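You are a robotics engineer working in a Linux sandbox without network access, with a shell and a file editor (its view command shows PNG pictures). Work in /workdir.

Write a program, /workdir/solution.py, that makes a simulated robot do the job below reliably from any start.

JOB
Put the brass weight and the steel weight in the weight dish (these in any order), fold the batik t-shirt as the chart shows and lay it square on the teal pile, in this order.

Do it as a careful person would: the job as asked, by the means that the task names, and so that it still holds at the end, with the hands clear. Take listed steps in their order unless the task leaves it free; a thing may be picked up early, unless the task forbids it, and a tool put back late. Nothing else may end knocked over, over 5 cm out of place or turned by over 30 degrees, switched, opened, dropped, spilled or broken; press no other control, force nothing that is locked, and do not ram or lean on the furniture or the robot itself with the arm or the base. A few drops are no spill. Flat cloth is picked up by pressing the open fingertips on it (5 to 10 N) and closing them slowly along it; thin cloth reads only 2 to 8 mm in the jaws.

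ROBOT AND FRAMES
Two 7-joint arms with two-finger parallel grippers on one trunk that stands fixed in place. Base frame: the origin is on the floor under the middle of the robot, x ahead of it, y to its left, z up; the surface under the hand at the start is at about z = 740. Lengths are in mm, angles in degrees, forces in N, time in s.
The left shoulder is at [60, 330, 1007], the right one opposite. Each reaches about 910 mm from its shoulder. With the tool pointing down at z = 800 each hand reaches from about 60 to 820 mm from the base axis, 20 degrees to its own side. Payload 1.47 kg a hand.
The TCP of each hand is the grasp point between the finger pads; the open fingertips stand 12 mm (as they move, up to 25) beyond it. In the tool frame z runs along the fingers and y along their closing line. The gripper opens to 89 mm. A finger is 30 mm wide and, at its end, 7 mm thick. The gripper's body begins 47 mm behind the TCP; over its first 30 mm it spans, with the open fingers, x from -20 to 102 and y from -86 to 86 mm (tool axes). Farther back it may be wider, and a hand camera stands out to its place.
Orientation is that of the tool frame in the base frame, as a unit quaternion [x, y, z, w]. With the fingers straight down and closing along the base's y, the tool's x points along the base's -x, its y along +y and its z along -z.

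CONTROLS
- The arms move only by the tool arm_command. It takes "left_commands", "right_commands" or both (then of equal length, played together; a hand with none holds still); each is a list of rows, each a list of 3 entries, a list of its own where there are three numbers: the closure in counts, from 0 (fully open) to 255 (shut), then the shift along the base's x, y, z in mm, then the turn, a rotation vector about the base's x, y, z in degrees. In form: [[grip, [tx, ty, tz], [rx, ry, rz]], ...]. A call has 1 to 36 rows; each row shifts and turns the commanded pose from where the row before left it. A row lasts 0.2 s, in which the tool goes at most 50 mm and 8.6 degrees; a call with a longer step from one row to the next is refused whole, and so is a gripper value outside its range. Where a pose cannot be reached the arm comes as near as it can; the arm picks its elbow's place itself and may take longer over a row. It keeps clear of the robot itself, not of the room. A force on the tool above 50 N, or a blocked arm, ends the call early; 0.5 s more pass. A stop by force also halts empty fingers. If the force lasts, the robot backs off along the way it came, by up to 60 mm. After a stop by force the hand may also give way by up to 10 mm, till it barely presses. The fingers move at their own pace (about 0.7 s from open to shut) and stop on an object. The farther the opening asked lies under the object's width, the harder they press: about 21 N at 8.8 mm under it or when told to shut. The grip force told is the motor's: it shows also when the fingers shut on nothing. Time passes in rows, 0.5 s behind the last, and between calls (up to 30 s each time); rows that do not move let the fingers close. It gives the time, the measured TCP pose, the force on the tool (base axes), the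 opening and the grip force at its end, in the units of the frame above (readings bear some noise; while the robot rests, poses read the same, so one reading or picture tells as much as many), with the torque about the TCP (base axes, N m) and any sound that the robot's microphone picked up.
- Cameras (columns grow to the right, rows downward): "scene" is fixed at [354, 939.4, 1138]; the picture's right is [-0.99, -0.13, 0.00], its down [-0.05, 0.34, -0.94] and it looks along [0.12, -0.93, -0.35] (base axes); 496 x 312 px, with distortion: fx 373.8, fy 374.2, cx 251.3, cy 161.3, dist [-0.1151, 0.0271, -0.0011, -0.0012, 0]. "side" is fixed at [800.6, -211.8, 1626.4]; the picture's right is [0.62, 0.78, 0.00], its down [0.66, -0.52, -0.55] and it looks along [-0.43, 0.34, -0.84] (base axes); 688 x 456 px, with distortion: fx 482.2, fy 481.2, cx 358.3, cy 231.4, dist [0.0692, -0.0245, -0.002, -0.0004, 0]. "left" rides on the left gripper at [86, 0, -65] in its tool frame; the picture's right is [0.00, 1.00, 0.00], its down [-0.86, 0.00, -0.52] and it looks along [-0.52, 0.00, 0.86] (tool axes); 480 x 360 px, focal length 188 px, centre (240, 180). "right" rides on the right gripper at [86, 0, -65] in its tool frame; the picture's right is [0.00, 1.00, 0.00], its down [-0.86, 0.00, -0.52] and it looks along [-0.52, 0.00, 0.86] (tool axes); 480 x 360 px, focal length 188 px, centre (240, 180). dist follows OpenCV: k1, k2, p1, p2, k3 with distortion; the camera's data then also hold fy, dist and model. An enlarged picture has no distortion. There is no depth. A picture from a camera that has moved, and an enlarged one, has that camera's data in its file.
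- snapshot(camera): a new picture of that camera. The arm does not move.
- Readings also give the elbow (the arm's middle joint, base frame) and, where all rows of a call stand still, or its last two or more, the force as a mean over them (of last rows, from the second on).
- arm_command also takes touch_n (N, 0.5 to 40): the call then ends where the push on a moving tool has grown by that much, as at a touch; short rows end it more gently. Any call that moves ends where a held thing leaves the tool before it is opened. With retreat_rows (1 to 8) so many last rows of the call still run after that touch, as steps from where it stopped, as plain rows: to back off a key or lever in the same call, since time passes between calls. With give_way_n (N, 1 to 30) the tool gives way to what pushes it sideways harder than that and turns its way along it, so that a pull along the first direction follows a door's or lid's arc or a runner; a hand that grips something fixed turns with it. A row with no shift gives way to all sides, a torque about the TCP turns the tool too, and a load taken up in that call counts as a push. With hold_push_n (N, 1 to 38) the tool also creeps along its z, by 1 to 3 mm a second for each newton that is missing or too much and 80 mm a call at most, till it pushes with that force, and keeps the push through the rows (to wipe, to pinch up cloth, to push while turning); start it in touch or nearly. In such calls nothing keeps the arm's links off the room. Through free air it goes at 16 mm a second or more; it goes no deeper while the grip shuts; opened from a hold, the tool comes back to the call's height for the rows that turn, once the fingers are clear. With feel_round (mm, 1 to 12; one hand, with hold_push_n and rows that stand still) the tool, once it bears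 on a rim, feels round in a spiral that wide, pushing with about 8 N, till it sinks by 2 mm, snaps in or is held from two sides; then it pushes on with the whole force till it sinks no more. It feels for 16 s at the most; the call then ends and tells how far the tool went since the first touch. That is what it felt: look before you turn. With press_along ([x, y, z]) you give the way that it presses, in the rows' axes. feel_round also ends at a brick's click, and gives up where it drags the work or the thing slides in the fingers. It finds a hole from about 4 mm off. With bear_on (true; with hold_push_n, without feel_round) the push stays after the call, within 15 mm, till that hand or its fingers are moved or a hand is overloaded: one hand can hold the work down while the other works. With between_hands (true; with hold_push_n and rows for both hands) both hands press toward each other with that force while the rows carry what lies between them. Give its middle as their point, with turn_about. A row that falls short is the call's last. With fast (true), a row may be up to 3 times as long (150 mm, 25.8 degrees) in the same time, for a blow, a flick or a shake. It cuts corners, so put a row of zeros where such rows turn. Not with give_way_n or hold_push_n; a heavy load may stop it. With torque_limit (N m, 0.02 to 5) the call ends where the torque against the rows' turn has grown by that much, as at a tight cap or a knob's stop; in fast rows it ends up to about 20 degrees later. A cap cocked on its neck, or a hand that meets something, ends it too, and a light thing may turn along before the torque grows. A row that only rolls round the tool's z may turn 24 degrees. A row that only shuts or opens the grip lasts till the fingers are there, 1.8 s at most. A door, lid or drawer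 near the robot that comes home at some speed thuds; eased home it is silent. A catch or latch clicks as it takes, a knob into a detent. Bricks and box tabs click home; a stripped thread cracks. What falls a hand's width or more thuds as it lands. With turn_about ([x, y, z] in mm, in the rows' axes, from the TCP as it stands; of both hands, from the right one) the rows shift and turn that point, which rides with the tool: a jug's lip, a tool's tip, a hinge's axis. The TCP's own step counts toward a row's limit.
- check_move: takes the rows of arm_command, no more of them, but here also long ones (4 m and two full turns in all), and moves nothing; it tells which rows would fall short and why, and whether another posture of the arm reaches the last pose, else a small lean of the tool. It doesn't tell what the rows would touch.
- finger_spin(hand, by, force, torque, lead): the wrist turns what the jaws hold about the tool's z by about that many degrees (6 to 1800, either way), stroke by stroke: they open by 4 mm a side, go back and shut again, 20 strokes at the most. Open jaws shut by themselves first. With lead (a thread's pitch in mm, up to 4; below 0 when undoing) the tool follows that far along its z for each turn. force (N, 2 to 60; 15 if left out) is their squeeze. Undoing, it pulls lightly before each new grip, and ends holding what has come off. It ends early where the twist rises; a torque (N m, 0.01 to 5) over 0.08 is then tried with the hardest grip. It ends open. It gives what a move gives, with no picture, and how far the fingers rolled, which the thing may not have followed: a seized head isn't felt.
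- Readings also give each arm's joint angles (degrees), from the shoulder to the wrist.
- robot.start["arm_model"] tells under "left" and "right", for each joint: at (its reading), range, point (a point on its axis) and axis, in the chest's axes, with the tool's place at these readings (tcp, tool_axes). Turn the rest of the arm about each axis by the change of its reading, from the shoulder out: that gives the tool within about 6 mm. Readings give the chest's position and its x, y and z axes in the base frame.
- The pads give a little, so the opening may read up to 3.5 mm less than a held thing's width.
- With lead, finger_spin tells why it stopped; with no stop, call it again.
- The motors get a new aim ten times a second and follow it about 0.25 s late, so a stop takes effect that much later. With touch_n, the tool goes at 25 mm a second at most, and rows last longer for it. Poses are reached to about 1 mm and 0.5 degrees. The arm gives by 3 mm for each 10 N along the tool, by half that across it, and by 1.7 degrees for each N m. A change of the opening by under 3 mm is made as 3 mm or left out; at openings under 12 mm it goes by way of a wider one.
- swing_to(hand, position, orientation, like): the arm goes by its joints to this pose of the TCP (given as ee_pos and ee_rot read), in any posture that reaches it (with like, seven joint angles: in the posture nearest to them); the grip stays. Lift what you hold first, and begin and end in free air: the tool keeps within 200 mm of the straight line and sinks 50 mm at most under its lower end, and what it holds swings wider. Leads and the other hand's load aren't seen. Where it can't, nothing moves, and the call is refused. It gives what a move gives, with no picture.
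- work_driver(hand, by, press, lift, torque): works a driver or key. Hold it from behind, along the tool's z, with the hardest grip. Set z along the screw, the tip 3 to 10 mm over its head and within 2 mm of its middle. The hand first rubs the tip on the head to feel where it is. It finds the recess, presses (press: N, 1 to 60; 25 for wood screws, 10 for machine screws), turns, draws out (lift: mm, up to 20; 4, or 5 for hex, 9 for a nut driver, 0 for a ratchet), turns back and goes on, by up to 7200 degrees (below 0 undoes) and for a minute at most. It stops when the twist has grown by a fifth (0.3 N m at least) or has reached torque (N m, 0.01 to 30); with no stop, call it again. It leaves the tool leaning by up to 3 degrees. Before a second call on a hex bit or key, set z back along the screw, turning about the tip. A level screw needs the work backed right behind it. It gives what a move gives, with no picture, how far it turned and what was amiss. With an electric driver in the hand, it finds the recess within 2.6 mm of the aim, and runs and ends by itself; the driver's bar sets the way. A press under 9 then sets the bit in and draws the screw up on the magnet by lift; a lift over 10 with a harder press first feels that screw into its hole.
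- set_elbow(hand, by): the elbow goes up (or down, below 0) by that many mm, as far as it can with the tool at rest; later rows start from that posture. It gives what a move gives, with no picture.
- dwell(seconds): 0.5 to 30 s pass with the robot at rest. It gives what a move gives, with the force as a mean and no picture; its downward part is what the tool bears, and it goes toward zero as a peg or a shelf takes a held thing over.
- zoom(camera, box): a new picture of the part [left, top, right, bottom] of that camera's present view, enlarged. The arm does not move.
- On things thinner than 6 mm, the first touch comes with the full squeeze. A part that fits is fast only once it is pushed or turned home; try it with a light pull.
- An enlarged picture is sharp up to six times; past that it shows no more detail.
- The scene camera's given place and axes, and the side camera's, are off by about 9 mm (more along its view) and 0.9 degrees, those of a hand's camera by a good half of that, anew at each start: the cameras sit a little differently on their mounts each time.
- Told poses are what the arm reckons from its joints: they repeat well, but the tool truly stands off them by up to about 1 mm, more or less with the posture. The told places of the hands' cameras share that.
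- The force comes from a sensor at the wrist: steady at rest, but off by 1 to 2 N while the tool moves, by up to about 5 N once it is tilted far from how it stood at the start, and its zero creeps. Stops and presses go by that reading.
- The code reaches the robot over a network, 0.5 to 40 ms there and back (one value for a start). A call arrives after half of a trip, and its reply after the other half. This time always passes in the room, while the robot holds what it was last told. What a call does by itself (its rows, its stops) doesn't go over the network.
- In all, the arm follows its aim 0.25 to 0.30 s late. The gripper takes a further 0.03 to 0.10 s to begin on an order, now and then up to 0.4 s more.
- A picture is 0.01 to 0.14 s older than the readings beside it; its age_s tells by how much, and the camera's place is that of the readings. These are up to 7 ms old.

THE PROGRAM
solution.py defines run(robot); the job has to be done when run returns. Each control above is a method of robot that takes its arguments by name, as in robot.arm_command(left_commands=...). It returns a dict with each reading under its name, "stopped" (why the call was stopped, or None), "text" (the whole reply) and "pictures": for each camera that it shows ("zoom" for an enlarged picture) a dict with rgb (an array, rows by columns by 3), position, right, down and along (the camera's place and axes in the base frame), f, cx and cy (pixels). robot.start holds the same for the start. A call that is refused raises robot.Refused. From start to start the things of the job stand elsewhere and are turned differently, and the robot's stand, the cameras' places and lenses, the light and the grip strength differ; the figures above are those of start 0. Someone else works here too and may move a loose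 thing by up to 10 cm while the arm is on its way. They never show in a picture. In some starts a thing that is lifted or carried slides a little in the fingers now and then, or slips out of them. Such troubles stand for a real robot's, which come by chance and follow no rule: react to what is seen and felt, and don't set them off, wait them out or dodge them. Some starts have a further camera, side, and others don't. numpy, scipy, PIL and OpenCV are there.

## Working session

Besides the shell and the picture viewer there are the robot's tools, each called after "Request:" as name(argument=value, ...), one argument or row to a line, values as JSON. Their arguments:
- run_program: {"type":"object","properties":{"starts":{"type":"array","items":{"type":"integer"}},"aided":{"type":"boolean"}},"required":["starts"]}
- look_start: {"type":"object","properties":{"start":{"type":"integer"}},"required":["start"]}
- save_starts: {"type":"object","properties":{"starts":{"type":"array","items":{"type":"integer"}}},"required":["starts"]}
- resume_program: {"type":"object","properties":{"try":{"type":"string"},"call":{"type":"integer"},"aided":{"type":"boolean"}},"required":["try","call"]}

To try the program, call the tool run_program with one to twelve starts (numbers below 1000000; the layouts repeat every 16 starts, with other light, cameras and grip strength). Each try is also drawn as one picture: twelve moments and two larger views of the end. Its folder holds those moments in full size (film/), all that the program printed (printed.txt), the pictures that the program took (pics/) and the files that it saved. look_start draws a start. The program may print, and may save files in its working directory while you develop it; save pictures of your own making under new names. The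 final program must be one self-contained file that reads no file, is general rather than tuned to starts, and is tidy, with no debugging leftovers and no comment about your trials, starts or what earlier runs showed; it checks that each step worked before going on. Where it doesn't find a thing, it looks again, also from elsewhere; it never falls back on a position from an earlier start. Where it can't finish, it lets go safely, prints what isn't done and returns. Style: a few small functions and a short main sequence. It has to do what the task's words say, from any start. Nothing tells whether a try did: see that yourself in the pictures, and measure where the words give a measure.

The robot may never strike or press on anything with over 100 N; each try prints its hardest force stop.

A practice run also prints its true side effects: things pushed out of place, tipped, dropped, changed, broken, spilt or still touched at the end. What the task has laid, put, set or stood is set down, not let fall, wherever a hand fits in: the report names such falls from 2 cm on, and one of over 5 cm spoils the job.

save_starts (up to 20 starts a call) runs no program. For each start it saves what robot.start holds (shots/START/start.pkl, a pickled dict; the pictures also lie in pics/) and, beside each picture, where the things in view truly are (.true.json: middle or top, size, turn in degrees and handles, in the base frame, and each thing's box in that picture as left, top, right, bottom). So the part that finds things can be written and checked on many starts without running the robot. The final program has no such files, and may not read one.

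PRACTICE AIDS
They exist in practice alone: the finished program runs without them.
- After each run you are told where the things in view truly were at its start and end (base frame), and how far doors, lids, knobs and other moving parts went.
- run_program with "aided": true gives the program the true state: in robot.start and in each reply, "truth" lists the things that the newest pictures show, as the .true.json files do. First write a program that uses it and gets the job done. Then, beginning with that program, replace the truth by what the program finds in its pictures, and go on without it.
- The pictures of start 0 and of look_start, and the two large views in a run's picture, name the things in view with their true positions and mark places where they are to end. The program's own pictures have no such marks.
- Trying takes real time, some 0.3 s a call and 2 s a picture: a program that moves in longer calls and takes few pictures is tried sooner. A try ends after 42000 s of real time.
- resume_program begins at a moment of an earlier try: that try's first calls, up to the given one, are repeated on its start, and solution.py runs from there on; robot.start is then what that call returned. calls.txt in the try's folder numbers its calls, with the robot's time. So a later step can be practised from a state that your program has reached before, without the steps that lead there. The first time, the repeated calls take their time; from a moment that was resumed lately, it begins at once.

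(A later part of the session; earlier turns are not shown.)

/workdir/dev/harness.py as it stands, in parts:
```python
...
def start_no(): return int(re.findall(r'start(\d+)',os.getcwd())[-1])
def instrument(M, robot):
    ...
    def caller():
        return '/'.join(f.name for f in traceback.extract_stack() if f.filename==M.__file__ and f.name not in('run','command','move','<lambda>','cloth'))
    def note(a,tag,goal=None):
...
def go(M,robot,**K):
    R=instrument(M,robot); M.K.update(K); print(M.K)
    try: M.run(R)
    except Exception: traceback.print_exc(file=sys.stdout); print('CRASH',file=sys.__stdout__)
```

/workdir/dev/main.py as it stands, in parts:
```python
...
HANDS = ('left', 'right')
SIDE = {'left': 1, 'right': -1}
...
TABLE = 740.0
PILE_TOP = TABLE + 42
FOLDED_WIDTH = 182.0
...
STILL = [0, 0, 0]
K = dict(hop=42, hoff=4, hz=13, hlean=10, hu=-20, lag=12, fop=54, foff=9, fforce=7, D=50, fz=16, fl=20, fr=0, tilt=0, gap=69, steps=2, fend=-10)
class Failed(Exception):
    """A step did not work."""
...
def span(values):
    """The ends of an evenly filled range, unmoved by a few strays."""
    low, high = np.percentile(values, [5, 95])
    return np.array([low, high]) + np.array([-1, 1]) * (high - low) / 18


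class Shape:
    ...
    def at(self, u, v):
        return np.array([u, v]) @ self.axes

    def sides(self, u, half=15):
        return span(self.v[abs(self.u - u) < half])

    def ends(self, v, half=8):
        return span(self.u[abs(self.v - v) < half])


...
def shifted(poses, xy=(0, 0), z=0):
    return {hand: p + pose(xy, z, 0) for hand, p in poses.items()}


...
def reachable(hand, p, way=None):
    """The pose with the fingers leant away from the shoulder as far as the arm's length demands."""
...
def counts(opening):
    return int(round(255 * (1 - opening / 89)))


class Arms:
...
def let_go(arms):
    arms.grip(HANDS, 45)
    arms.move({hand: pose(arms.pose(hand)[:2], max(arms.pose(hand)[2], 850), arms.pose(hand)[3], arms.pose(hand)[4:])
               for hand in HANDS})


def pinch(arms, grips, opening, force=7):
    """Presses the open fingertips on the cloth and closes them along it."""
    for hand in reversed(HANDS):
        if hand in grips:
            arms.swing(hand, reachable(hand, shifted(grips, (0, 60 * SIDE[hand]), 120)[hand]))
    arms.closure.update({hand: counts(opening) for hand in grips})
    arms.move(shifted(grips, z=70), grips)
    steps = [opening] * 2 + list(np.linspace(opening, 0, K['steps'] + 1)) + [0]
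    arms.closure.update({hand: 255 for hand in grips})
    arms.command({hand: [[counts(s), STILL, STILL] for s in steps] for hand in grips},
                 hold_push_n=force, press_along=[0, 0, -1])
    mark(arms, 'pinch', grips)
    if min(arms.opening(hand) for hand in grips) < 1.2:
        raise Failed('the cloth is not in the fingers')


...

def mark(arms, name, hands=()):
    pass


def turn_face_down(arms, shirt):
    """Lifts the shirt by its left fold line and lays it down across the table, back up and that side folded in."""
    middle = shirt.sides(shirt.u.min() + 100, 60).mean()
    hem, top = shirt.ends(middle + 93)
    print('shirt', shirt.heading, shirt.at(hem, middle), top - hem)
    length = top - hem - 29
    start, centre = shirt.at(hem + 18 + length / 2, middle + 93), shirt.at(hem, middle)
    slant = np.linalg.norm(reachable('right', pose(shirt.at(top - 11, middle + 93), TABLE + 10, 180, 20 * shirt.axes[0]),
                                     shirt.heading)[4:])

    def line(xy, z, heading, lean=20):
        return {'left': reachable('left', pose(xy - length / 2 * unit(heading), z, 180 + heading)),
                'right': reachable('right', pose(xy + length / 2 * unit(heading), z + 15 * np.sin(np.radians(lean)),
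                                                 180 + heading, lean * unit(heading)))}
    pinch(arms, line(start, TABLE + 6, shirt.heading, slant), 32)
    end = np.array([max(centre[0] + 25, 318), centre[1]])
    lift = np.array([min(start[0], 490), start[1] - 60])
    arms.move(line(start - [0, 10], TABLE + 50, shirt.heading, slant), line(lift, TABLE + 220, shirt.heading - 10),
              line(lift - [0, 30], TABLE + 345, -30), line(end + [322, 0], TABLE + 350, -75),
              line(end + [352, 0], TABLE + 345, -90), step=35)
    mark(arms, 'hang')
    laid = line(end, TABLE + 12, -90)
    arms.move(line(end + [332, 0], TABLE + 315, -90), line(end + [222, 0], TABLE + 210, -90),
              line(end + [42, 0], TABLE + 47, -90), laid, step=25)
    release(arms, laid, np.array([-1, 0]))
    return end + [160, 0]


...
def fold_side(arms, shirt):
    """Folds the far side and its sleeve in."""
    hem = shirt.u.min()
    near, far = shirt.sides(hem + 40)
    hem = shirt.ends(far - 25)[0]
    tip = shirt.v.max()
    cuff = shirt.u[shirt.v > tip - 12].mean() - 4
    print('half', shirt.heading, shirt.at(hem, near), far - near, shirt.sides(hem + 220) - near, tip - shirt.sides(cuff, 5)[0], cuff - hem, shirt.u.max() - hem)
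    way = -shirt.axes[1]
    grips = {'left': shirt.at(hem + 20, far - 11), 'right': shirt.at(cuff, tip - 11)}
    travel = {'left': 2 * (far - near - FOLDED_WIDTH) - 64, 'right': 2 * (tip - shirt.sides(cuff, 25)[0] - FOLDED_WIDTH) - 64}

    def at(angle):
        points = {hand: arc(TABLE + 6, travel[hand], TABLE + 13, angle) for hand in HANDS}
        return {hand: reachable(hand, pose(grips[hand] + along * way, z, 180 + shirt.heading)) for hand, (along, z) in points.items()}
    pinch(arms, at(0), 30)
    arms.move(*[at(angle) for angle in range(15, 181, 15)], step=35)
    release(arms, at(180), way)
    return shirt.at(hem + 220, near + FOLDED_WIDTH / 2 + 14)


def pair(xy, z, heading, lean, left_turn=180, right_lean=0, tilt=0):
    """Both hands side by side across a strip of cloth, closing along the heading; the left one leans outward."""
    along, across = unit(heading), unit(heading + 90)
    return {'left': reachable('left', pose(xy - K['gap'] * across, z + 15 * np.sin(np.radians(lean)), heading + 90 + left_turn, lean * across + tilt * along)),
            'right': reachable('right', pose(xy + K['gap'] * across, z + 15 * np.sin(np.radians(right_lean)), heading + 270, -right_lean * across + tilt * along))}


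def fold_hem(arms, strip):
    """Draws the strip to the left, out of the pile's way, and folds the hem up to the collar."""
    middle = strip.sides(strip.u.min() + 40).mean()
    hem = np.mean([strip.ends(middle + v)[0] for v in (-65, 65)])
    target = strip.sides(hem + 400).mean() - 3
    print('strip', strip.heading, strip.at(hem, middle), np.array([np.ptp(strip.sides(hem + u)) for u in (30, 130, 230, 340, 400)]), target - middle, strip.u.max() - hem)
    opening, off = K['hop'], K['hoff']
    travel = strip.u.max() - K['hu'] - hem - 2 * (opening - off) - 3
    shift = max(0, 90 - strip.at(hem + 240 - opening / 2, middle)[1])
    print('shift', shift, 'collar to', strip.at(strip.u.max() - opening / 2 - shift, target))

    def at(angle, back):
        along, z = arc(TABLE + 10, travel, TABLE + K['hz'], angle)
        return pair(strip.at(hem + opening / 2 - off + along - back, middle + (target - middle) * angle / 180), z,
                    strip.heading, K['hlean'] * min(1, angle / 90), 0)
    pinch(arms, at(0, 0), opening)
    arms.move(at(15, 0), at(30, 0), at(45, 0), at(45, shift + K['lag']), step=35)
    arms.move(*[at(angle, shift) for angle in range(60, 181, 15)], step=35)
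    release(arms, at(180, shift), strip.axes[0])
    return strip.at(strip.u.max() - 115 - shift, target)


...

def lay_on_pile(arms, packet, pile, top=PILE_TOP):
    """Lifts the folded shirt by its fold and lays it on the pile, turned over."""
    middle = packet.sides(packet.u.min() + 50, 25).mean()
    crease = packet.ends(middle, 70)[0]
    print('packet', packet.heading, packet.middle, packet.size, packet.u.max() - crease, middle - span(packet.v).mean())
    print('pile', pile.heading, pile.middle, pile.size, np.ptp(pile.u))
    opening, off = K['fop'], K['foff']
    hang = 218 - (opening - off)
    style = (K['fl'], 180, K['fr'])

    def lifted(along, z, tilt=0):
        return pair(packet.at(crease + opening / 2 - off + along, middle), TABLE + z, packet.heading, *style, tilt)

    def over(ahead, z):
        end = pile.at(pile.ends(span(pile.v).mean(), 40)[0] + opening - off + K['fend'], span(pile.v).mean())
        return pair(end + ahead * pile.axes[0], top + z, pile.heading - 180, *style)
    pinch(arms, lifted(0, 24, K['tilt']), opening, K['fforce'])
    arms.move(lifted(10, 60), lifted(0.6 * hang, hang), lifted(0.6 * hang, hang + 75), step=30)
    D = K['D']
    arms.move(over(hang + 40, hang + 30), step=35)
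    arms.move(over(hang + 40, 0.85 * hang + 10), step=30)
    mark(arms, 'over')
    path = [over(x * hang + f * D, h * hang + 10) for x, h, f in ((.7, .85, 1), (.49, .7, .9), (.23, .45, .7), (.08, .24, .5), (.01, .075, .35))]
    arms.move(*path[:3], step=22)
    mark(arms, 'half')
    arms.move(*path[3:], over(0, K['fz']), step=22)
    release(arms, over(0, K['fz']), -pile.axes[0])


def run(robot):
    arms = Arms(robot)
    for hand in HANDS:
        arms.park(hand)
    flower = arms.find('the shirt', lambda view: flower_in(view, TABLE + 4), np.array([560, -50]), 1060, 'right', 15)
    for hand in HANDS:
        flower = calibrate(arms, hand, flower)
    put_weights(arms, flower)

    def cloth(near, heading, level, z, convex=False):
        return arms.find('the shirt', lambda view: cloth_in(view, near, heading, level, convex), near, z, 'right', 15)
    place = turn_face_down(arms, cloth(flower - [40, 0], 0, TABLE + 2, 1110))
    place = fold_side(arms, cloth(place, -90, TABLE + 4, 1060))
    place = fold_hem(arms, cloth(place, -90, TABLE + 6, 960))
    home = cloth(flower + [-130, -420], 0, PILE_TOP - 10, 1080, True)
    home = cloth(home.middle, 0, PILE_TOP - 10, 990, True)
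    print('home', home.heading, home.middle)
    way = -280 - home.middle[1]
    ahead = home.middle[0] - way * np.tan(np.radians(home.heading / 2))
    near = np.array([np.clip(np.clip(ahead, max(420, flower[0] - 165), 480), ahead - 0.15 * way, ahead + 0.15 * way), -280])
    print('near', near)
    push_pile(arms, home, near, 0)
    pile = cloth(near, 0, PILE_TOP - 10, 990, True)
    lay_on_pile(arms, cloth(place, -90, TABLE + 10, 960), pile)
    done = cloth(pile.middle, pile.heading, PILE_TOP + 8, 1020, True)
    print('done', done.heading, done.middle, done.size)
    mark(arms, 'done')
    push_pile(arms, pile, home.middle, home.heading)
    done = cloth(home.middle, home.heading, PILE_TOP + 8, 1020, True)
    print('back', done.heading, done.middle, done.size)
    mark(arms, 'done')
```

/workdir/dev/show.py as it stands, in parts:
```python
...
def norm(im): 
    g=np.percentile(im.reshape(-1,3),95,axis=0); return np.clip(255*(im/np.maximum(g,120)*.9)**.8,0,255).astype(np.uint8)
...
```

Request:
run_program(
  starts=[0,16,32,48,64,80],
  aided=true,
)

```text
start 0: the program ran to its end; ended at 72 s after 33 calls; force stops 0; side effects: none; picture: runs/017_start0/film.png
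truly, at the start (base frame, mm): brass weight middle [390.0, 250.0, 758.0], turned -77.0 degrees; weight dish top [290.0, 350.0, 745.0], turned -90.0 degrees; steel weight middle [391.0, -211.0, 758.0], turned -109.0 degrees; batik t-shirt middle [456.0, 20.0, 742.0], its own corners (two of the hem, then the upper outer ends) [[224.0, 187.0, 742.0], [225.0, -146.0, 744.0], [571.0, -232.0, 743.0], [571.0, 273.0, 743.0]], the middle of its top edge [659.0, 20.0, 742.0], 100% lying open; weight dish middle [290.0, 350.0, 751.0], turned -90.0 degrees; folding chart middle [793.0, 91.0, 873.0], turned -94.0 degrees; folded batik t-shirt middle [345.0, -390.0, 771.0], turned -100.0 degrees; folded batik t-shirt middle [355.0, -393.0, 750.0], turned -103.0 degrees
truly, at the end (base frame, mm): brass weight middle [390.0, 250.0, 758.0], turned -77.0 degrees; weight dish top [290.0, 350.0, 745.0], turned -90.0 degrees; steel weight middle [391.0, -211.0, 758.0], turned -109.0 degrees; batik t-shirt middle [456.0, 20.0, 742.0], its own corners (two of the hem, then the upper outer ends) [[224.0, 187.0, 742.0], [225.0, -146.0, 744.0], [571.0, -232.0, 743.0], [571.0, 273.0, 743.0]], the middle of its top edge [659.0, 20.0, 742.0], 100% lying open; folding chart middle [793.0, 91.0, 873.0], turned -94.0 degrees; weight dish middle [290.0, 350.0, 751.0], turned -90.0 degrees

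start 16: the program ran to its end; ended at 75 s after 33 calls; force stops 0; side effects: none; picture: runs/017_start16/film.png
truly, at the start (base frame, mm): brass weight middle [390.0, 250.0, 758.0], turned -77.0 degrees; weight dish top [290.0, 350.0, 745.0], turned -90.0 degrees; steel weight middle [391.0, -211.0, 758.0], turned -109.0 degrees; batik t-shirt middle [456.0, 20.0, 742.0], its own corners (two of the hem, then the upper outer ends) [[224.0, 187.0, 742.0], [225.0, -146.0, 744.0], [571.0, -232.0, 743.0], [571.0, 273.0, 743.0]], the middle of its top edge [659.0, 20.0, 742.0], 100% lying open; weight dish middle [290.0, 350.0, 751.0], turned -90.0 degrees; folding chart middle [793.0, 91.0, 873.0], turned -94.0 degrees; folded batik t-shirt middle [345.0, -390.0, 771.0], turned -100.0 degrees; folded batik t-shirt middle [355.0, -393.0, 750.0], turned -103.0 degrees
truly, at the end (base frame, mm): brass weight middle [390.0, 250.0, 758.0], turned -77.0 degrees; weight dish top [290.0, 350.0, 745.0], turned -90.0 degrees; steel weight middle [391.0, -211.0, 758.0], turned -109.0 degrees; batik t-shirt middle [456.0, 20.0, 742.0], its own corners (two of the hem, then the upper outer ends) [[224.0, 187.0, 742.0], [225.0, -146.0, 744.0], [571.0, -232.0, 743.0], [571.0, 273.0, 743.0]], the middle of its top edge [659.0, 20.0, 742.0], 100% lying open; folding chart middle [793.0, 91.0, 873.0], turned -94.0 degrees; weight dish middle [290.0, 350.0, 751.0], turned -90.0 degrees

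start 32: the program ran to its end; ended at 70 s after 33 calls; force stops 0; side effects: none; picture: runs/017_start32/film.png
truly, at the start (base frame, mm): brass weight middle [390.0, 250.0, 758.0], turned -77.0 degrees; weight dish top [290.0, 350.0, 745.0], turned -90.0 degrees; steel weight middle [391.0, -211.0, 758.0], turned -109.0 degrees; batik t-shirt middle [456.0, 20.0, 742.0], its own corners (two of the hem, then the upper outer ends) [[224.0, 187.0, 742.0], [225.0, -146.0, 744.0], [571.0, -232.0, 743.0], [571.0, 273.0, 743.0]], the middle of its top edge [659.0, 20.0, 742.0], 100% lying open; weight dish middle [290.0, 350.0, 751.0], turned -90.0 degrees; folding chart middle [793.0, 91.0, 873.0], turned -94.0 degrees; folded batik t-shirt middle [345.0, -390.0, 771.0], turned -100.0 degrees; folded batik t-shirt middle [355.0, -393.0, 750.0], turned -103.0 degrees
truly, at the end (base frame, mm): brass weight middle [390.0, 250.0, 758.0], turned -77.0 degrees; weight dish top [290.0, 350.0, 745.0], turned -90.0 degrees; steel weight middle [391.0, -211.0, 758.0], turned -109.0 degrees; batik t-shirt middle [456.0, 20.0, 742.0], its own corners (two of the hem, then the upper outer ends) [[224.0, 187.0, 742.0], [225.0, -146.0, 744.0], [571.0, -232.0, 743.0], [571.0, 273.0, 743.0]], the middle of its top edge [659.0, 20.0, 742.0], 100% lying open; folding chart middle [793.0, 91.0, 873.0], turned -94.0 degrees; weight dish middle [290.0, 350.0, 751.0], turned -90.0 degrees

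start 48: the program ran to its end; ended at 39 s after 17 calls; force stops 0; side effects: none; picture: runs/017_start48/film.png
truly, at the start (base frame, mm): brass weight middle [390.0, 250.0, 758.0], turned -77.0 degrees; weight dish top [290.0, 350.0, 745.0], turned -90.0 degrees; steel weight middle [391.0, -211.0, 758.0], turned -109.0 degrees; batik t-shirt middle [456.0, 20.0, 742.0], its own corners (two of the hem, then the upper outer ends) [[224.0, 187.0, 742.0], [225.0, -146.0, 744.0], [571.0, -232.0, 743.0], [571.0, 273.0, 743.0]], the middle of its top edge [659.0, 20.0, 742.0], 100% lying open; weight dish middle [290.0, 350.0, 751.0], turned -90.0 degrees; folded batik t-shirt middle [345.0, -390.0, 771.0], turned -100.0 degrees; folded batik t-shirt middle [355.0, -393.0, 750.0], turned -103.0 degrees; folding chart middle [793.0, 91.0, 873.0], turned -94.0 degrees
truly, at the end (base frame, mm): brass weight middle [390.0, 250.0, 758.0], turned -77.0 degrees; weight dish top [290.0, 350.0, 745.0], turned -90.0 degrees; steel weight middle [391.0, -211.0, 758.0], turned -109.0 degrees; batik t-shirt middle [456.0, 20.0, 742.0], its own corners (two of the hem, then the upper outer ends) [[224.0, 187.0, 742.0], [225.0, -146.0, 744.0], [571.0, -232.0, 743.0], [571.0, 273.0, 743.0]], the middle of its top edge [659.0, 20.0, 742.0], 100% lying open; folded batik t-shirt middle [345.0, -390.0, 771.0], turned -100.0 degrees; folded batik t-shirt middle [355.0, -393.0, 750.0], turned -103.0 degrees; folding chart middle [793.0, 91.0, 873.0], turned -94.0 degrees

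start 64: the program ran to its end; ended at 38 s after 17 calls; force stops 0; side effects: none; picture: runs/017_start64/film.png
truly, at the start (base frame, mm): brass weight middle [390.0, 250.0, 758.0], turned -77.0 degrees; weight dish top [290.0, 350.0, 745.0], turned -90.0 degrees; steel weight middle [391.0, -211.0, 758.0], turned -109.0 degrees; batik t-shirt middle [456.0, 20.0, 742.0], its own corners (two of the hem, then the upper outer ends) [[224.0, 186.0, 742.0], [225.0, -146.0, 744.0], [571.0, -232.0, 743.0], [571.0, 272.0, 743.0]], the middle of its top edge [659.0, 20.0, 742.0], 100% lying open; weight dish middle [290.0, 350.0, 751.0], turned -90.0 degrees; folded batik t-shirt middle [345.0, -390.0, 771.0], turned -100.0 degrees; folded batik t-shirt middle [355.0, -393.0, 750.0], turned -103.0 degrees
truly, at the end (base frame, mm): brass weight middle [390.0, 250.0, 758.0], turned -77.0 degrees; weight dish top [290.0, 350.0, 745.0], turned -90.0 degrees; steel weight middle [391.0, -211.0, 758.0], turned -109.0 degrees; batik t-shirt middle [456.0, 20.0, 742.0], its own corners (two of the hem, then the upper outer ends) [[224.0, 186.0, 742.0], [225.0, -146.0, 744.0], [571.0, -232.0, 743.0], [571.0, 272.0, 743.0]], the middle of its top edge [659.0, 20.0, 742.0], 100% lying open; folded batik t-shirt middle [345.0, -390.0, 771.0], turned -100.0 degrees; folded batik t-shirt middle [355.0, -393.0, 750.0], turned -103.0 degrees; folding chart middle [793.0, 91.0, 873.0], turned -94.0 degrees

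start 80: the program ran to its end; ended at 39 s after 17 calls; force stops 0; side effects: none; picture: runs/017_start80/film.png
truly, at the start (base frame, mm): brass weight middle [390.0, 250.0, 758.0], turned -77.0 degrees; weight dish top [290.0, 350.0, 745.0], turned -90.0 degrees; steel weight middle [391.0, -211.0, 758.0], turned -109.0 degrees; batik t-shirt middle [456.0, 20.0, 742.0], its own corners (two of the hem, then the upper outer ends) [[224.0, 187.0, 742.0], [225.0, -146.0, 744.0], [571.0, -232.0, 743.0], [571.0, 273.0, 743.0]], the middle of its top edge [659.0, 20.0, 742.0], 100% lying open; weight dish middle [290.0, 350.0, 751.0], turned -90.0 degrees; folding chart middle [793.0, 91.0, 873.0], turned -94.0 degrees; folded batik t-shirt middle [345.0, -390.0, 771.0], turned -100.0 degrees; folded batik t-shirt middle [355.0, -393.0, 750.0], turned -103.0 degrees
truly, at the end (base frame, mm): brass weight middle [390.0, 250.0, 758.0], turned -77.0 degrees; weight dish top [290.0, 350.0, 745.0], turned -90.0 degrees; steel weight middle [391.0, -211.0, 758.0], turned -109.0 degrees; batik t-shirt middle [456.0, 20.0, 742.0], its own corners (two of the hem, then the upper outer ends) [[224.0, 187.0, 742.0], [225.0, -146.0, 744.0], [571.0, -232.0, 743.0], [571.0, 273.0, 743.0]], the middle of its top edge [659.0, 20.0, 742.0], 100% lying open; folding chart middle [793.0, 91.0, 873.0], turned -94.0 degrees; folded batik t-shirt middle [345.0, -390.0, 771.0], turned -100.0 degrees; folded batik t-shirt middle [355.0, -393.0, 750.0], turned -103.0 degrees
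```

```bash
cd /workdir; grep -h RES runs/017*/log.txt | sed -E 's/the arm would meet the other arm/meet/; s/ and 0.0 degrees//' | cut -c1-130
```

```text
RES 395 70 180 66 0 [325.7  63.6 807.9 179.1   6.8  -0.9] []
RES 395 70 180 66 5 [326.4  65.1 805.1 179.1   4.2  -0.4] []
RES 395 70 180 70 0 [322.4  65.6 804.8 179.2   4.5  -0.4] []
RES 395 70 180 70 5 [323.5  66.8 803.1 179.3   2.4  -0.4] []
RES 395 70 180 74 0 [319.8  67.1 802.8 179.3   2.9  -0.6] []
RES 395 70 180 74 5 [319.6  68.6 802.  179.7   1.   -0.2] []
RES 395 70 0 66 0 [329.1  69.3 801.8  -0.1   0.9  -0.3] []
RES 395 70 0 66 5 [329.4  69.6 800.4   0.    0.3  -0.2] []
RES 395 70 0 70 0 [325.2  70.2 799.8  -0.5  -0.1   0. ] []
RES 395 70 0 70 5 [324.8  69.7 800.6  -0.2   0.2  -0.3] []
RES 395 70 0 74 0 [321.3  69.  800.6   0.    0.   -0.2] []
RES 395 70 0 74 5 [320.7  69.7 799.8  -0.    0.3   0.2] []
RES 430 70 180 66 0 [360.5  63.8 807.2 179.1   6.9  -0.6] []
RES 430 70 180 66 5 [361.4  65.4 805.8 179.    4.   -0.7] []
RES 430 70 180 70 0 [358.2  63.8 797.6 179.    4.6  -0. ] []
RES 430 70 180 70 5 [363.1  64.  798.1 179.5   3.4  -0. ] []
RES 430 70 180 74 0 [359.1  63.4 799.  179.5   3.6  -0.2] []
RES 430 70 180 74 5 [355.9  69.2 800.6 179.9   1.1   0.2] []
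RES 430 70 0 66 0 [364.7  69.6 800.4  -0.1   1.7   0.1] []
RES 430 70 0 66 5 [364.5  69.6 799.7  -0.1  -0.2   0. ] []
RES 430 70 0 70 0 [360.3  70.4 799.8  -0.2  -0.1  -0.3] []
RES 430 70 0 70 5 [359.7  70.4 799.5  -0.2   0.1  -0.1] []
RES 430 70 0 74 0 [356.3  69.8 800.3  -0.   -0.3  -0.5] []
RES 430 70 0 74 5 [356.2  69.1 799.2  -0.1  -0.2  -0.1] []
RES 480 70 180 66 0 [410.2  64.6 807.2 179.2   7.8  -0.2] []
RES 480 70 180 66 5 [410.8  65.  805.8 179.    3.9  -0.3] []
RES 480 70 180 70 0 [406.9  64.6 805.  179.2   5.3  -0.5] []
RES 480 70 180 70 5 [408.1  66.7 802.9 179.8   2.4  -0.2] []
RES 480 70 180 74 0 [403.9  66.4 804.2 179.2   3.   -0.5] []
RES 480 70 180 74 5 [405.1  68.9 800.4 179.8   1.3  -0. ] []
RES 480 70 0 66 0 [414.7  71.3 801.8   0.1   2.9   0. ] []
RES 480 70 0 66 5 [414.5  69.4 799.6  -0.5   0.    0. ] []
RES 480 70 0 70 0 [409.4  69.5 800.5  -0.1   1.3  -0.2] []
RES 480 70 0 70 5 [410.   70.1 800.1  -0.2   0.1   0.1] []
RES 480 70 0 74 0 [405.8  70.3 799.4  -0.   -0.2   0.2] []
RES 480 70 0 74 5 [406.8  69.8 800.2  -0.2  -0.   -0.3] []
RES 395 -110 180 66 0 [ 323.8 -114.7  807.1  179.7    9.1   -0.8] []
RES 395 -110 180 66 5 [ 323.8 -115.6  806.2  179.8    4.4   -0.8] []
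RES 395 -110 180 70 0 [ 320.7 -113.7  805.1  179.5    6.7   -0.4] []
RES 395 -110 180 70 5 [ 321.7 -113.5  804.1  179.8    2.6   -0.5] []
RES 395 -110 180 74 0 [ 317.  -114.2  804.4  179.8    4.2   -0.4] []
RES 395 -110 180 74 5 [ 319.2 -111.3  801.1  179.8    1.1   -0.1] []
RES 430 -110 180 66 0 [ 359.  -114.7  807.7  179.8    9.3   -0.9] []
RES 430 -110 180 66 5 [ 359.3 -115.2  806.9  179.4    4.1   -0.5] []
RES 430 -110 180 70 0 [ 355.7 -113.9  805.   179.7    6.5   -0.1] []
RES 430 -110 180 70 5 [ 356.5 -114.3  804.3  179.8    2.3   -0.5] []
RES 430 -110 180 74 0 [ 352.6 -112.8  802.9  179.9    4.4   -0.5] []
RES 430 -110 180 74 5 [ 353.  -111.2  801.   179.7    0.7    0.2] []
RES 480 -110 180 66 0 [ 408.8 -115.8  807.4  179.5    9.4   -0.8] []
RES 480 -110 180 66 5 [ 408.6 -115.6  807.6  179.8    3.7   -0.5] []
RES 480 -110 180 70 0 [ 405.9 -115.4  805.8  179.4    6.4   -0.5] []
RES 480 -110 180 70 5 [ 406.9 -114.8  804.9  179.8    2.7   -0.5] []
RES 480 -110 180 74 0 [ 402.6 -113.7  803.7  179.7    4.    -0.6] []
RES 480 -110 180 74 5 [ 403.6 -112.4  801.1  179.7    0.8   -0. ] []
```

```bash
cd /workdir
python - <<'E'
import re
s=open('dev/main.py').read()
s=re.sub(r"K = dict\(.*\)\n","K = dict(W=182, end='A', hop=42, hoff=6, hz=13, hlean=10, hu=-20, lag=12, fop=54, foff=9, fforce=7, D=50, fz=16, fl=8, fr=4, tilt=0, gap=70, steps=2, fend=-12, out=65, least=5.8, gentle=0)\n",s)
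s=s.replace("middle + 93","middle + K['W'] / 2 + 2").replace("FOLDED_WIDTH) - 64","K['W']) - 64").replace("near + FOLDED_WIDTH / 2","near + K['W'] / 2")
a=s.index("def pinch("); b=s.index("def mark(")
s=s[:a]+'''def pinch(arms, grips, opening, outward, least=1.2, force=7):
    """Presses the open fingertips on the cloth and closes them along it; lets go again if they hold too little."""
    for hand in reversed(HANDS):
        if hand in grips:
            arms.swing(hand, reachable(hand, shifted(grips, (0, 60 * SIDE[hand]), 120)[hand]))
    arms.closure.update({hand: counts(opening) for hand in grips})
    arms.move(shifted(grips, z=70), grips)
    if max(np.linalg.norm((arms.pose(hand) - grips[hand])[:3]) for hand in grips) > 12:
        raise Failed('the hands do not get to the cloth')
    steps = [opening] * 2 + list(np.linspace(opening, 0, K['steps'] + 1)) + [0]
    arms.closure.update({hand: 255 for hand in grips})
    arms.command({hand: [[counts(s), STILL, STILL] for s in steps] for hand in grips},
                 hold_push_n=force, press_along=[0, 0, -1])
    mark(arms, 'pinch', grips)
    if min(arms.opening(hand) for hand in grips) < least:
        held = shifted({hand: arms.pose(hand) for hand in grips}, z=8)
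        arms.move(held)
        release(arms, held, outward)
        raise Failed('the fingers hold too few layers')


def release(arms, poses, way, stroke=50):
    """Opens the fingers and strokes the pinched edge flat along the way it was laid."""
    mark(arms, 'release', poses)
    arms.grip(poses, 22)
    arms.move(shifted(poses, stroke * way), shifted(poses, stroke * way, 80), step=20)


'''+s[b:]
s=s.replace("shirt.heading, slant), 32)","shirt.heading, slant), 32, np.zeros(2))").replace("pinch(arms, at(0), 30)","pinch(arms, at(0), 30, -way)").replace("pinch(arms, at(0, 0), opening)","pinch(arms, at(0, 0), opening, -strip.axes[0])")
s=s.replace("release(arms, laid, np.array([-1, 0]))","release(arms, laid, np.array([-1, 0]), 45)").replace("release(arms, at(180), way)","release(arms, at(180), way, 45)").replace("release(arms, at(180, shift), strip.axes[0])","release(arms, at(180, shift), strip.axes[0], 45)")
s=s.replace("shift = max(0, 90 - strip.at(hem + 240 - opening / 2, middle)[1])","shift = max(0, -134 - strip.at(strip.u.max() + max(0, -K['hu']) - opening / 2, middle)[1])")
s=s.replace("strip.heading, K['hlean'] * min(1, angle / 90), 0)","strip.heading, 3 + (K['hlean'] - 3) * min(1, angle / 90), 0, 2)")
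a=s.index("def lay_on_pile("); b=s.index("def run(robot)")
s=s[:a]+'''def lay_on_pile(arms, packet, pile, tried=0, top=PILE_TOP):
    """Lifts the folded shirt by its fold and lays it on the pile, turned over."""
    sign = 1 if K['end'] == 'A' else -1
    if sign > 0:
        middle = packet.sides(packet.u.min() + 50, 25).mean()
        edge = packet.ends(middle, 70)[0]
    else:
        middle = packet.sides(packet.u.max() - 60, 25).mean()
        edge = np.mean([np.percentile(packet.u[(packet.v - middle) * k > 0], 99.95) for k in (1, -1)])
    print('packet', packet.heading, packet.middle, packet.size, np.ptp(packet.u), middle - span(packet.v).mean())
    print('pile', pile.heading, pile.middle, pile.size, np.ptp(pile.u))
    opening, off = K['fop'] + 4 * tried, K['foff'] + 2 * tried
    hang = 218 - (opening - off)

    def lifted(along, z, tilt=0):
        return pair(packet.at(edge + sign * (opening / 2 - off + along), middle), TABLE + z, packet.heading, K['fl'], 180, K['fr'], sign * tilt)

    def over(ahead, z):
        centre = span(pile.v).mean()
        end = pile.ends(centre, 40)[0] + 113 - sign * (113 - (opening - off + K['fend']))
        return pair(pile.at(end + sign * ahead, centre), top + z, pile.heading - 180, 13, 180, K['fr'])
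    pinch(arms, lifted(0, 26, K['tilt']), opening, -sign * packet.axes[0], K['least'] if tried < 2 else 1.2, K['fforce'])
    arms.move(lifted(10, 60), lifted(0.6 * hang, hang), lifted(0.6 * hang, hang + 75), step=35)
    D = K['D']
    path = [over(x * hang + f * D, h * hang + 10) for x, h, f in ((.7, .85, 1), (.49, .7, .9), (.23, .45, .7), (.08, .24, .5), (.01, .075, .35))]
    if K['gentle']:
        arms.move(over(hang + 30, hang + 25), step=40)
        mark(arms, 'over')
        path[0] = over(0.75 * hang + D, hang - 5)
    else:
        arms.move(over(hang + K['out'], hang + 30), over(hang + K['out'], 0.85 * hang + 10), step=40)
        mark(arms, 'over')
    arms.move(*path[:3], step=28)
    mark(arms, 'half')
    arms.move(*path[3:], over(0, K['fz']), step=22)
    release(arms, over(0, K['fz']), -sign * pile.axes[0], opening - off + 4)


def persist(arms, step):
    """Does a step; where it fails, lets go and does it anew."""
    for tried in range(3):
        try:
            return step(tried)
        except Failed as why:
            print('retry', why)
            let_go(arms)
    raise Failed('three tries failed')


'''+s[b:]
s=s.replace("place = fold_hem(arms, cloth(place, -90, TABLE + 6, 960))","place = persist(arms, lambda tried: fold_hem(arms, cloth(place, -90, TABLE + 6, 960)))")
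s=s.replace("lay_on_pile(arms, cloth(place, -90, TABLE + 10, 960), pile)","persist(arms, lambda tried: lay_on_pile(arms, cloth(place, -90, TABLE + 10, 960), pile, tried))")
open('dev/main.py','w').write(s)
E
sed -i "s/'<lambda>','cloth'/'<lambda>','cloth','persist'/" dev/harness.py
cp dev/main.py dev/main018.py; grep -n "FOLDED_WIDTH\|K\['W'\]" dev/main.py
cat > solution.py <<'E'
import sys; sys.path.insert(0,'/workdir/dev')
import harness, main018 as main
B=dict(end='B',fl=9,fr=5,foff=4,least=1.2,out=35,fend=-6,D=35)
V={208:dict(W=170,D=45),84:dict(W=170,D=20,tilt=6),69:dict(W=170,D=35,gentle=1),
   71:dict(W=176,D=45,tilt=6,gap=73),72:dict(W=170,D=70,fop=46,gap=72),92:dict(W=176,D=35,gentle=1,fop=62),
   81:dict(B,hu=36,fop=62,tilt=12),82:dict(B,hu=44,fop=70,tilt=12,fz=20),83:dict(B,hu=28,fop=54,tilt=14,fz=13),
   86:dict(B,hu=36,fop=62,tilt=6,fz=20),73:dict(B,hu=28,fop=62,tilt=16,foff=8),93:dict(B,hu=36,fop=70,tilt=10,foff=8,fforce=10,fz=13)}
def run(robot):
    harness.go(main,robot,**V[harness.start_no()])
E
python - <<'E'
import sys; sys.path.insert(0,'/workdir/dev')
import main as M, dry, numpy as np
class A:
    closure={}; 
    def swing(s,h,p): print('swing',p)
    def move(s,*w,**k):
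        s.w=w[-1]
        for x in w: print(*x.values())
    def grip(s,*a): pass
    def command(s,*a,**k): pass
    def opening(s,h): return 7
    def pose(s,h): return s.w[h]
M.K.update(end='B',fl=9,fr=5,foff=4,least=1.2,out=35,fend=-6,D=35,fop=62,tilt=12)
M.lay_on_pile(A(),dry.box((430,-20),-90,228,185),dry.box((480,-280),0,220,178))
E
```

```text
21:FOLDED_WIDTH = 182.0
449:    hem, top = shirt.ends(middle + K['W'] / 2 + 2)
452:    start, centre = shirt.at(hem + 18 + length / 2, middle + K['W'] / 2 + 2), shirt.at(hem, middle)
453:    slant = np.linalg.norm(reachable('right', pose(shirt.at(top - 11, middle + K['W'] / 2 + 2), TABLE + 10, 180, 20 * shirt.axes[0]),
490:    travel = {'left': 2 * (far - near - K['W']) - 64, 'right': 2 * (tip - shirt.sides(cuff, 25)[0] - K['W']) - 64}
498:    return shirt.at(hem + 220, near + K['W'] / 2 + 14)
packet -90.0 [430. -20.] [228.9 184.4] 228.0 0.0
pile 0.0 [ 480. -280.] [220. 180.] 220.0
swing [ 500.  -167.   887.3  180.    -5.    12. ]
swing [360.  -47.  888.3 180.    9.   12. ]
[ 360.  -107.   838.3  180.     9.    12. ] [ 500.  -107.   837.3  180.    -5.    12. ]
[ 360.  -107.   768.3  180.     9.    12. ] [ 500.  -107.   767.3  180.    -5.    12. ]
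[360.  -97.  802.3 180.    9.    0. ] [500.  -97.  801.3 180.   -5.   -0. ]
[360.  -11.  902.3 180.    9.    0. ] [500.  -11.  901.3 180.   -5.   -0. ]
[360.  -11.  977.3 180.    9.    0. ] [500.  -11.  976.3 180.   -5.   -0. ]
[ 349.  -210.   975.4   90.     0.   -13. ] [ 349.  -350.   973.3   90.    -0.     5. ]
[ 349.  -210.   931.4   90.     0.   -13. ] [ 349.  -350.   929.3   90.    -0.     5. ]
[ 397.  -210.   931.4   90.     0.   -13. ] [ 397.  -350.   929.3   90.    -0.     5. ]
[ 434.1 -210.   907.4   90.     0.   -13. ] [ 434.1 -350.   905.3   90.    -0.     5. ]
[ 482.7 -210.   867.4   90.     0.   -13. ] [ 482.7 -350.   865.3   90.    -0.     5. ]
[ 513.7 -210.   833.8   90.     0.   -13. ] [ 513.7 -350.   831.7   90.    -0.     5. ]
[ 530.1 -210.   807.4   90.     0.   -13. ] [ 530.1 -350.   805.3   90.    -0.     5. ]
[ 544.  -210.   801.4   90.     0.   -13. ] [ 544.  -350.   799.3   90.    -0.     5. ]
[ 606.  -210.   801.4   90.     0.   -13. ] [ 606.  -350.   799.3   90.    -0.     5. ]
[ 606.  -210.   881.4   90.     0.   -13. ] [ 606.  -350.   879.3   90.    -0.     5. ]
```

```bash
cd /workdir && cat solution.py && ls dev && wc -l dev/main.py && diff dev/main.py dev/main018.py && echo same
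```

```text
import sys; sys.path.insert(0,'/workdir/dev')
import harness, main018 as main
B=dict(end='B',fl=9,fr=5,foff=4,least=1.2,out=35,fend=-6,D=35)
V={208:dict(W=170,D=45),84:dict(W=170,D=20,tilt=6),69:dict(W=170,D=35,gentle=1),
   71:dict(W=176,D=45,tilt=6,gap=73),72:dict(W=170,D=70,fop=46,gap=72),92:dict(W=176,D=35,gentle=1,fop=62),
   81:dict(B,hu=36,fop=62,tilt=12),82:dict(B,hu=44,fop=70,tilt=12,fz=20),83:dict(B,hu=28,fop=54,tilt=14,fz=13),
   86:dict(B,hu=36,fop=62,tilt=6,fz=20),73:dict(B,hu=28,fop=62,tilt=16,foff=8),93:dict(B,hu=36,fop=70,tilt=10,foff=8,fforce=10,fz=13)}
def run(robot):
    harness.go(main,robot,**V[harness.start_no()])
__pycache__
dry.py
exp009.py
exp011.py
harness.py
lib.py
main.py
main011.py
main013.py
main016.py
main018.py
par.txt
pin.sh
rep.py
sheet_lay.py
sheets.py
show.py
truth16.pkl
vision.py
628 dev/main.py
same
```

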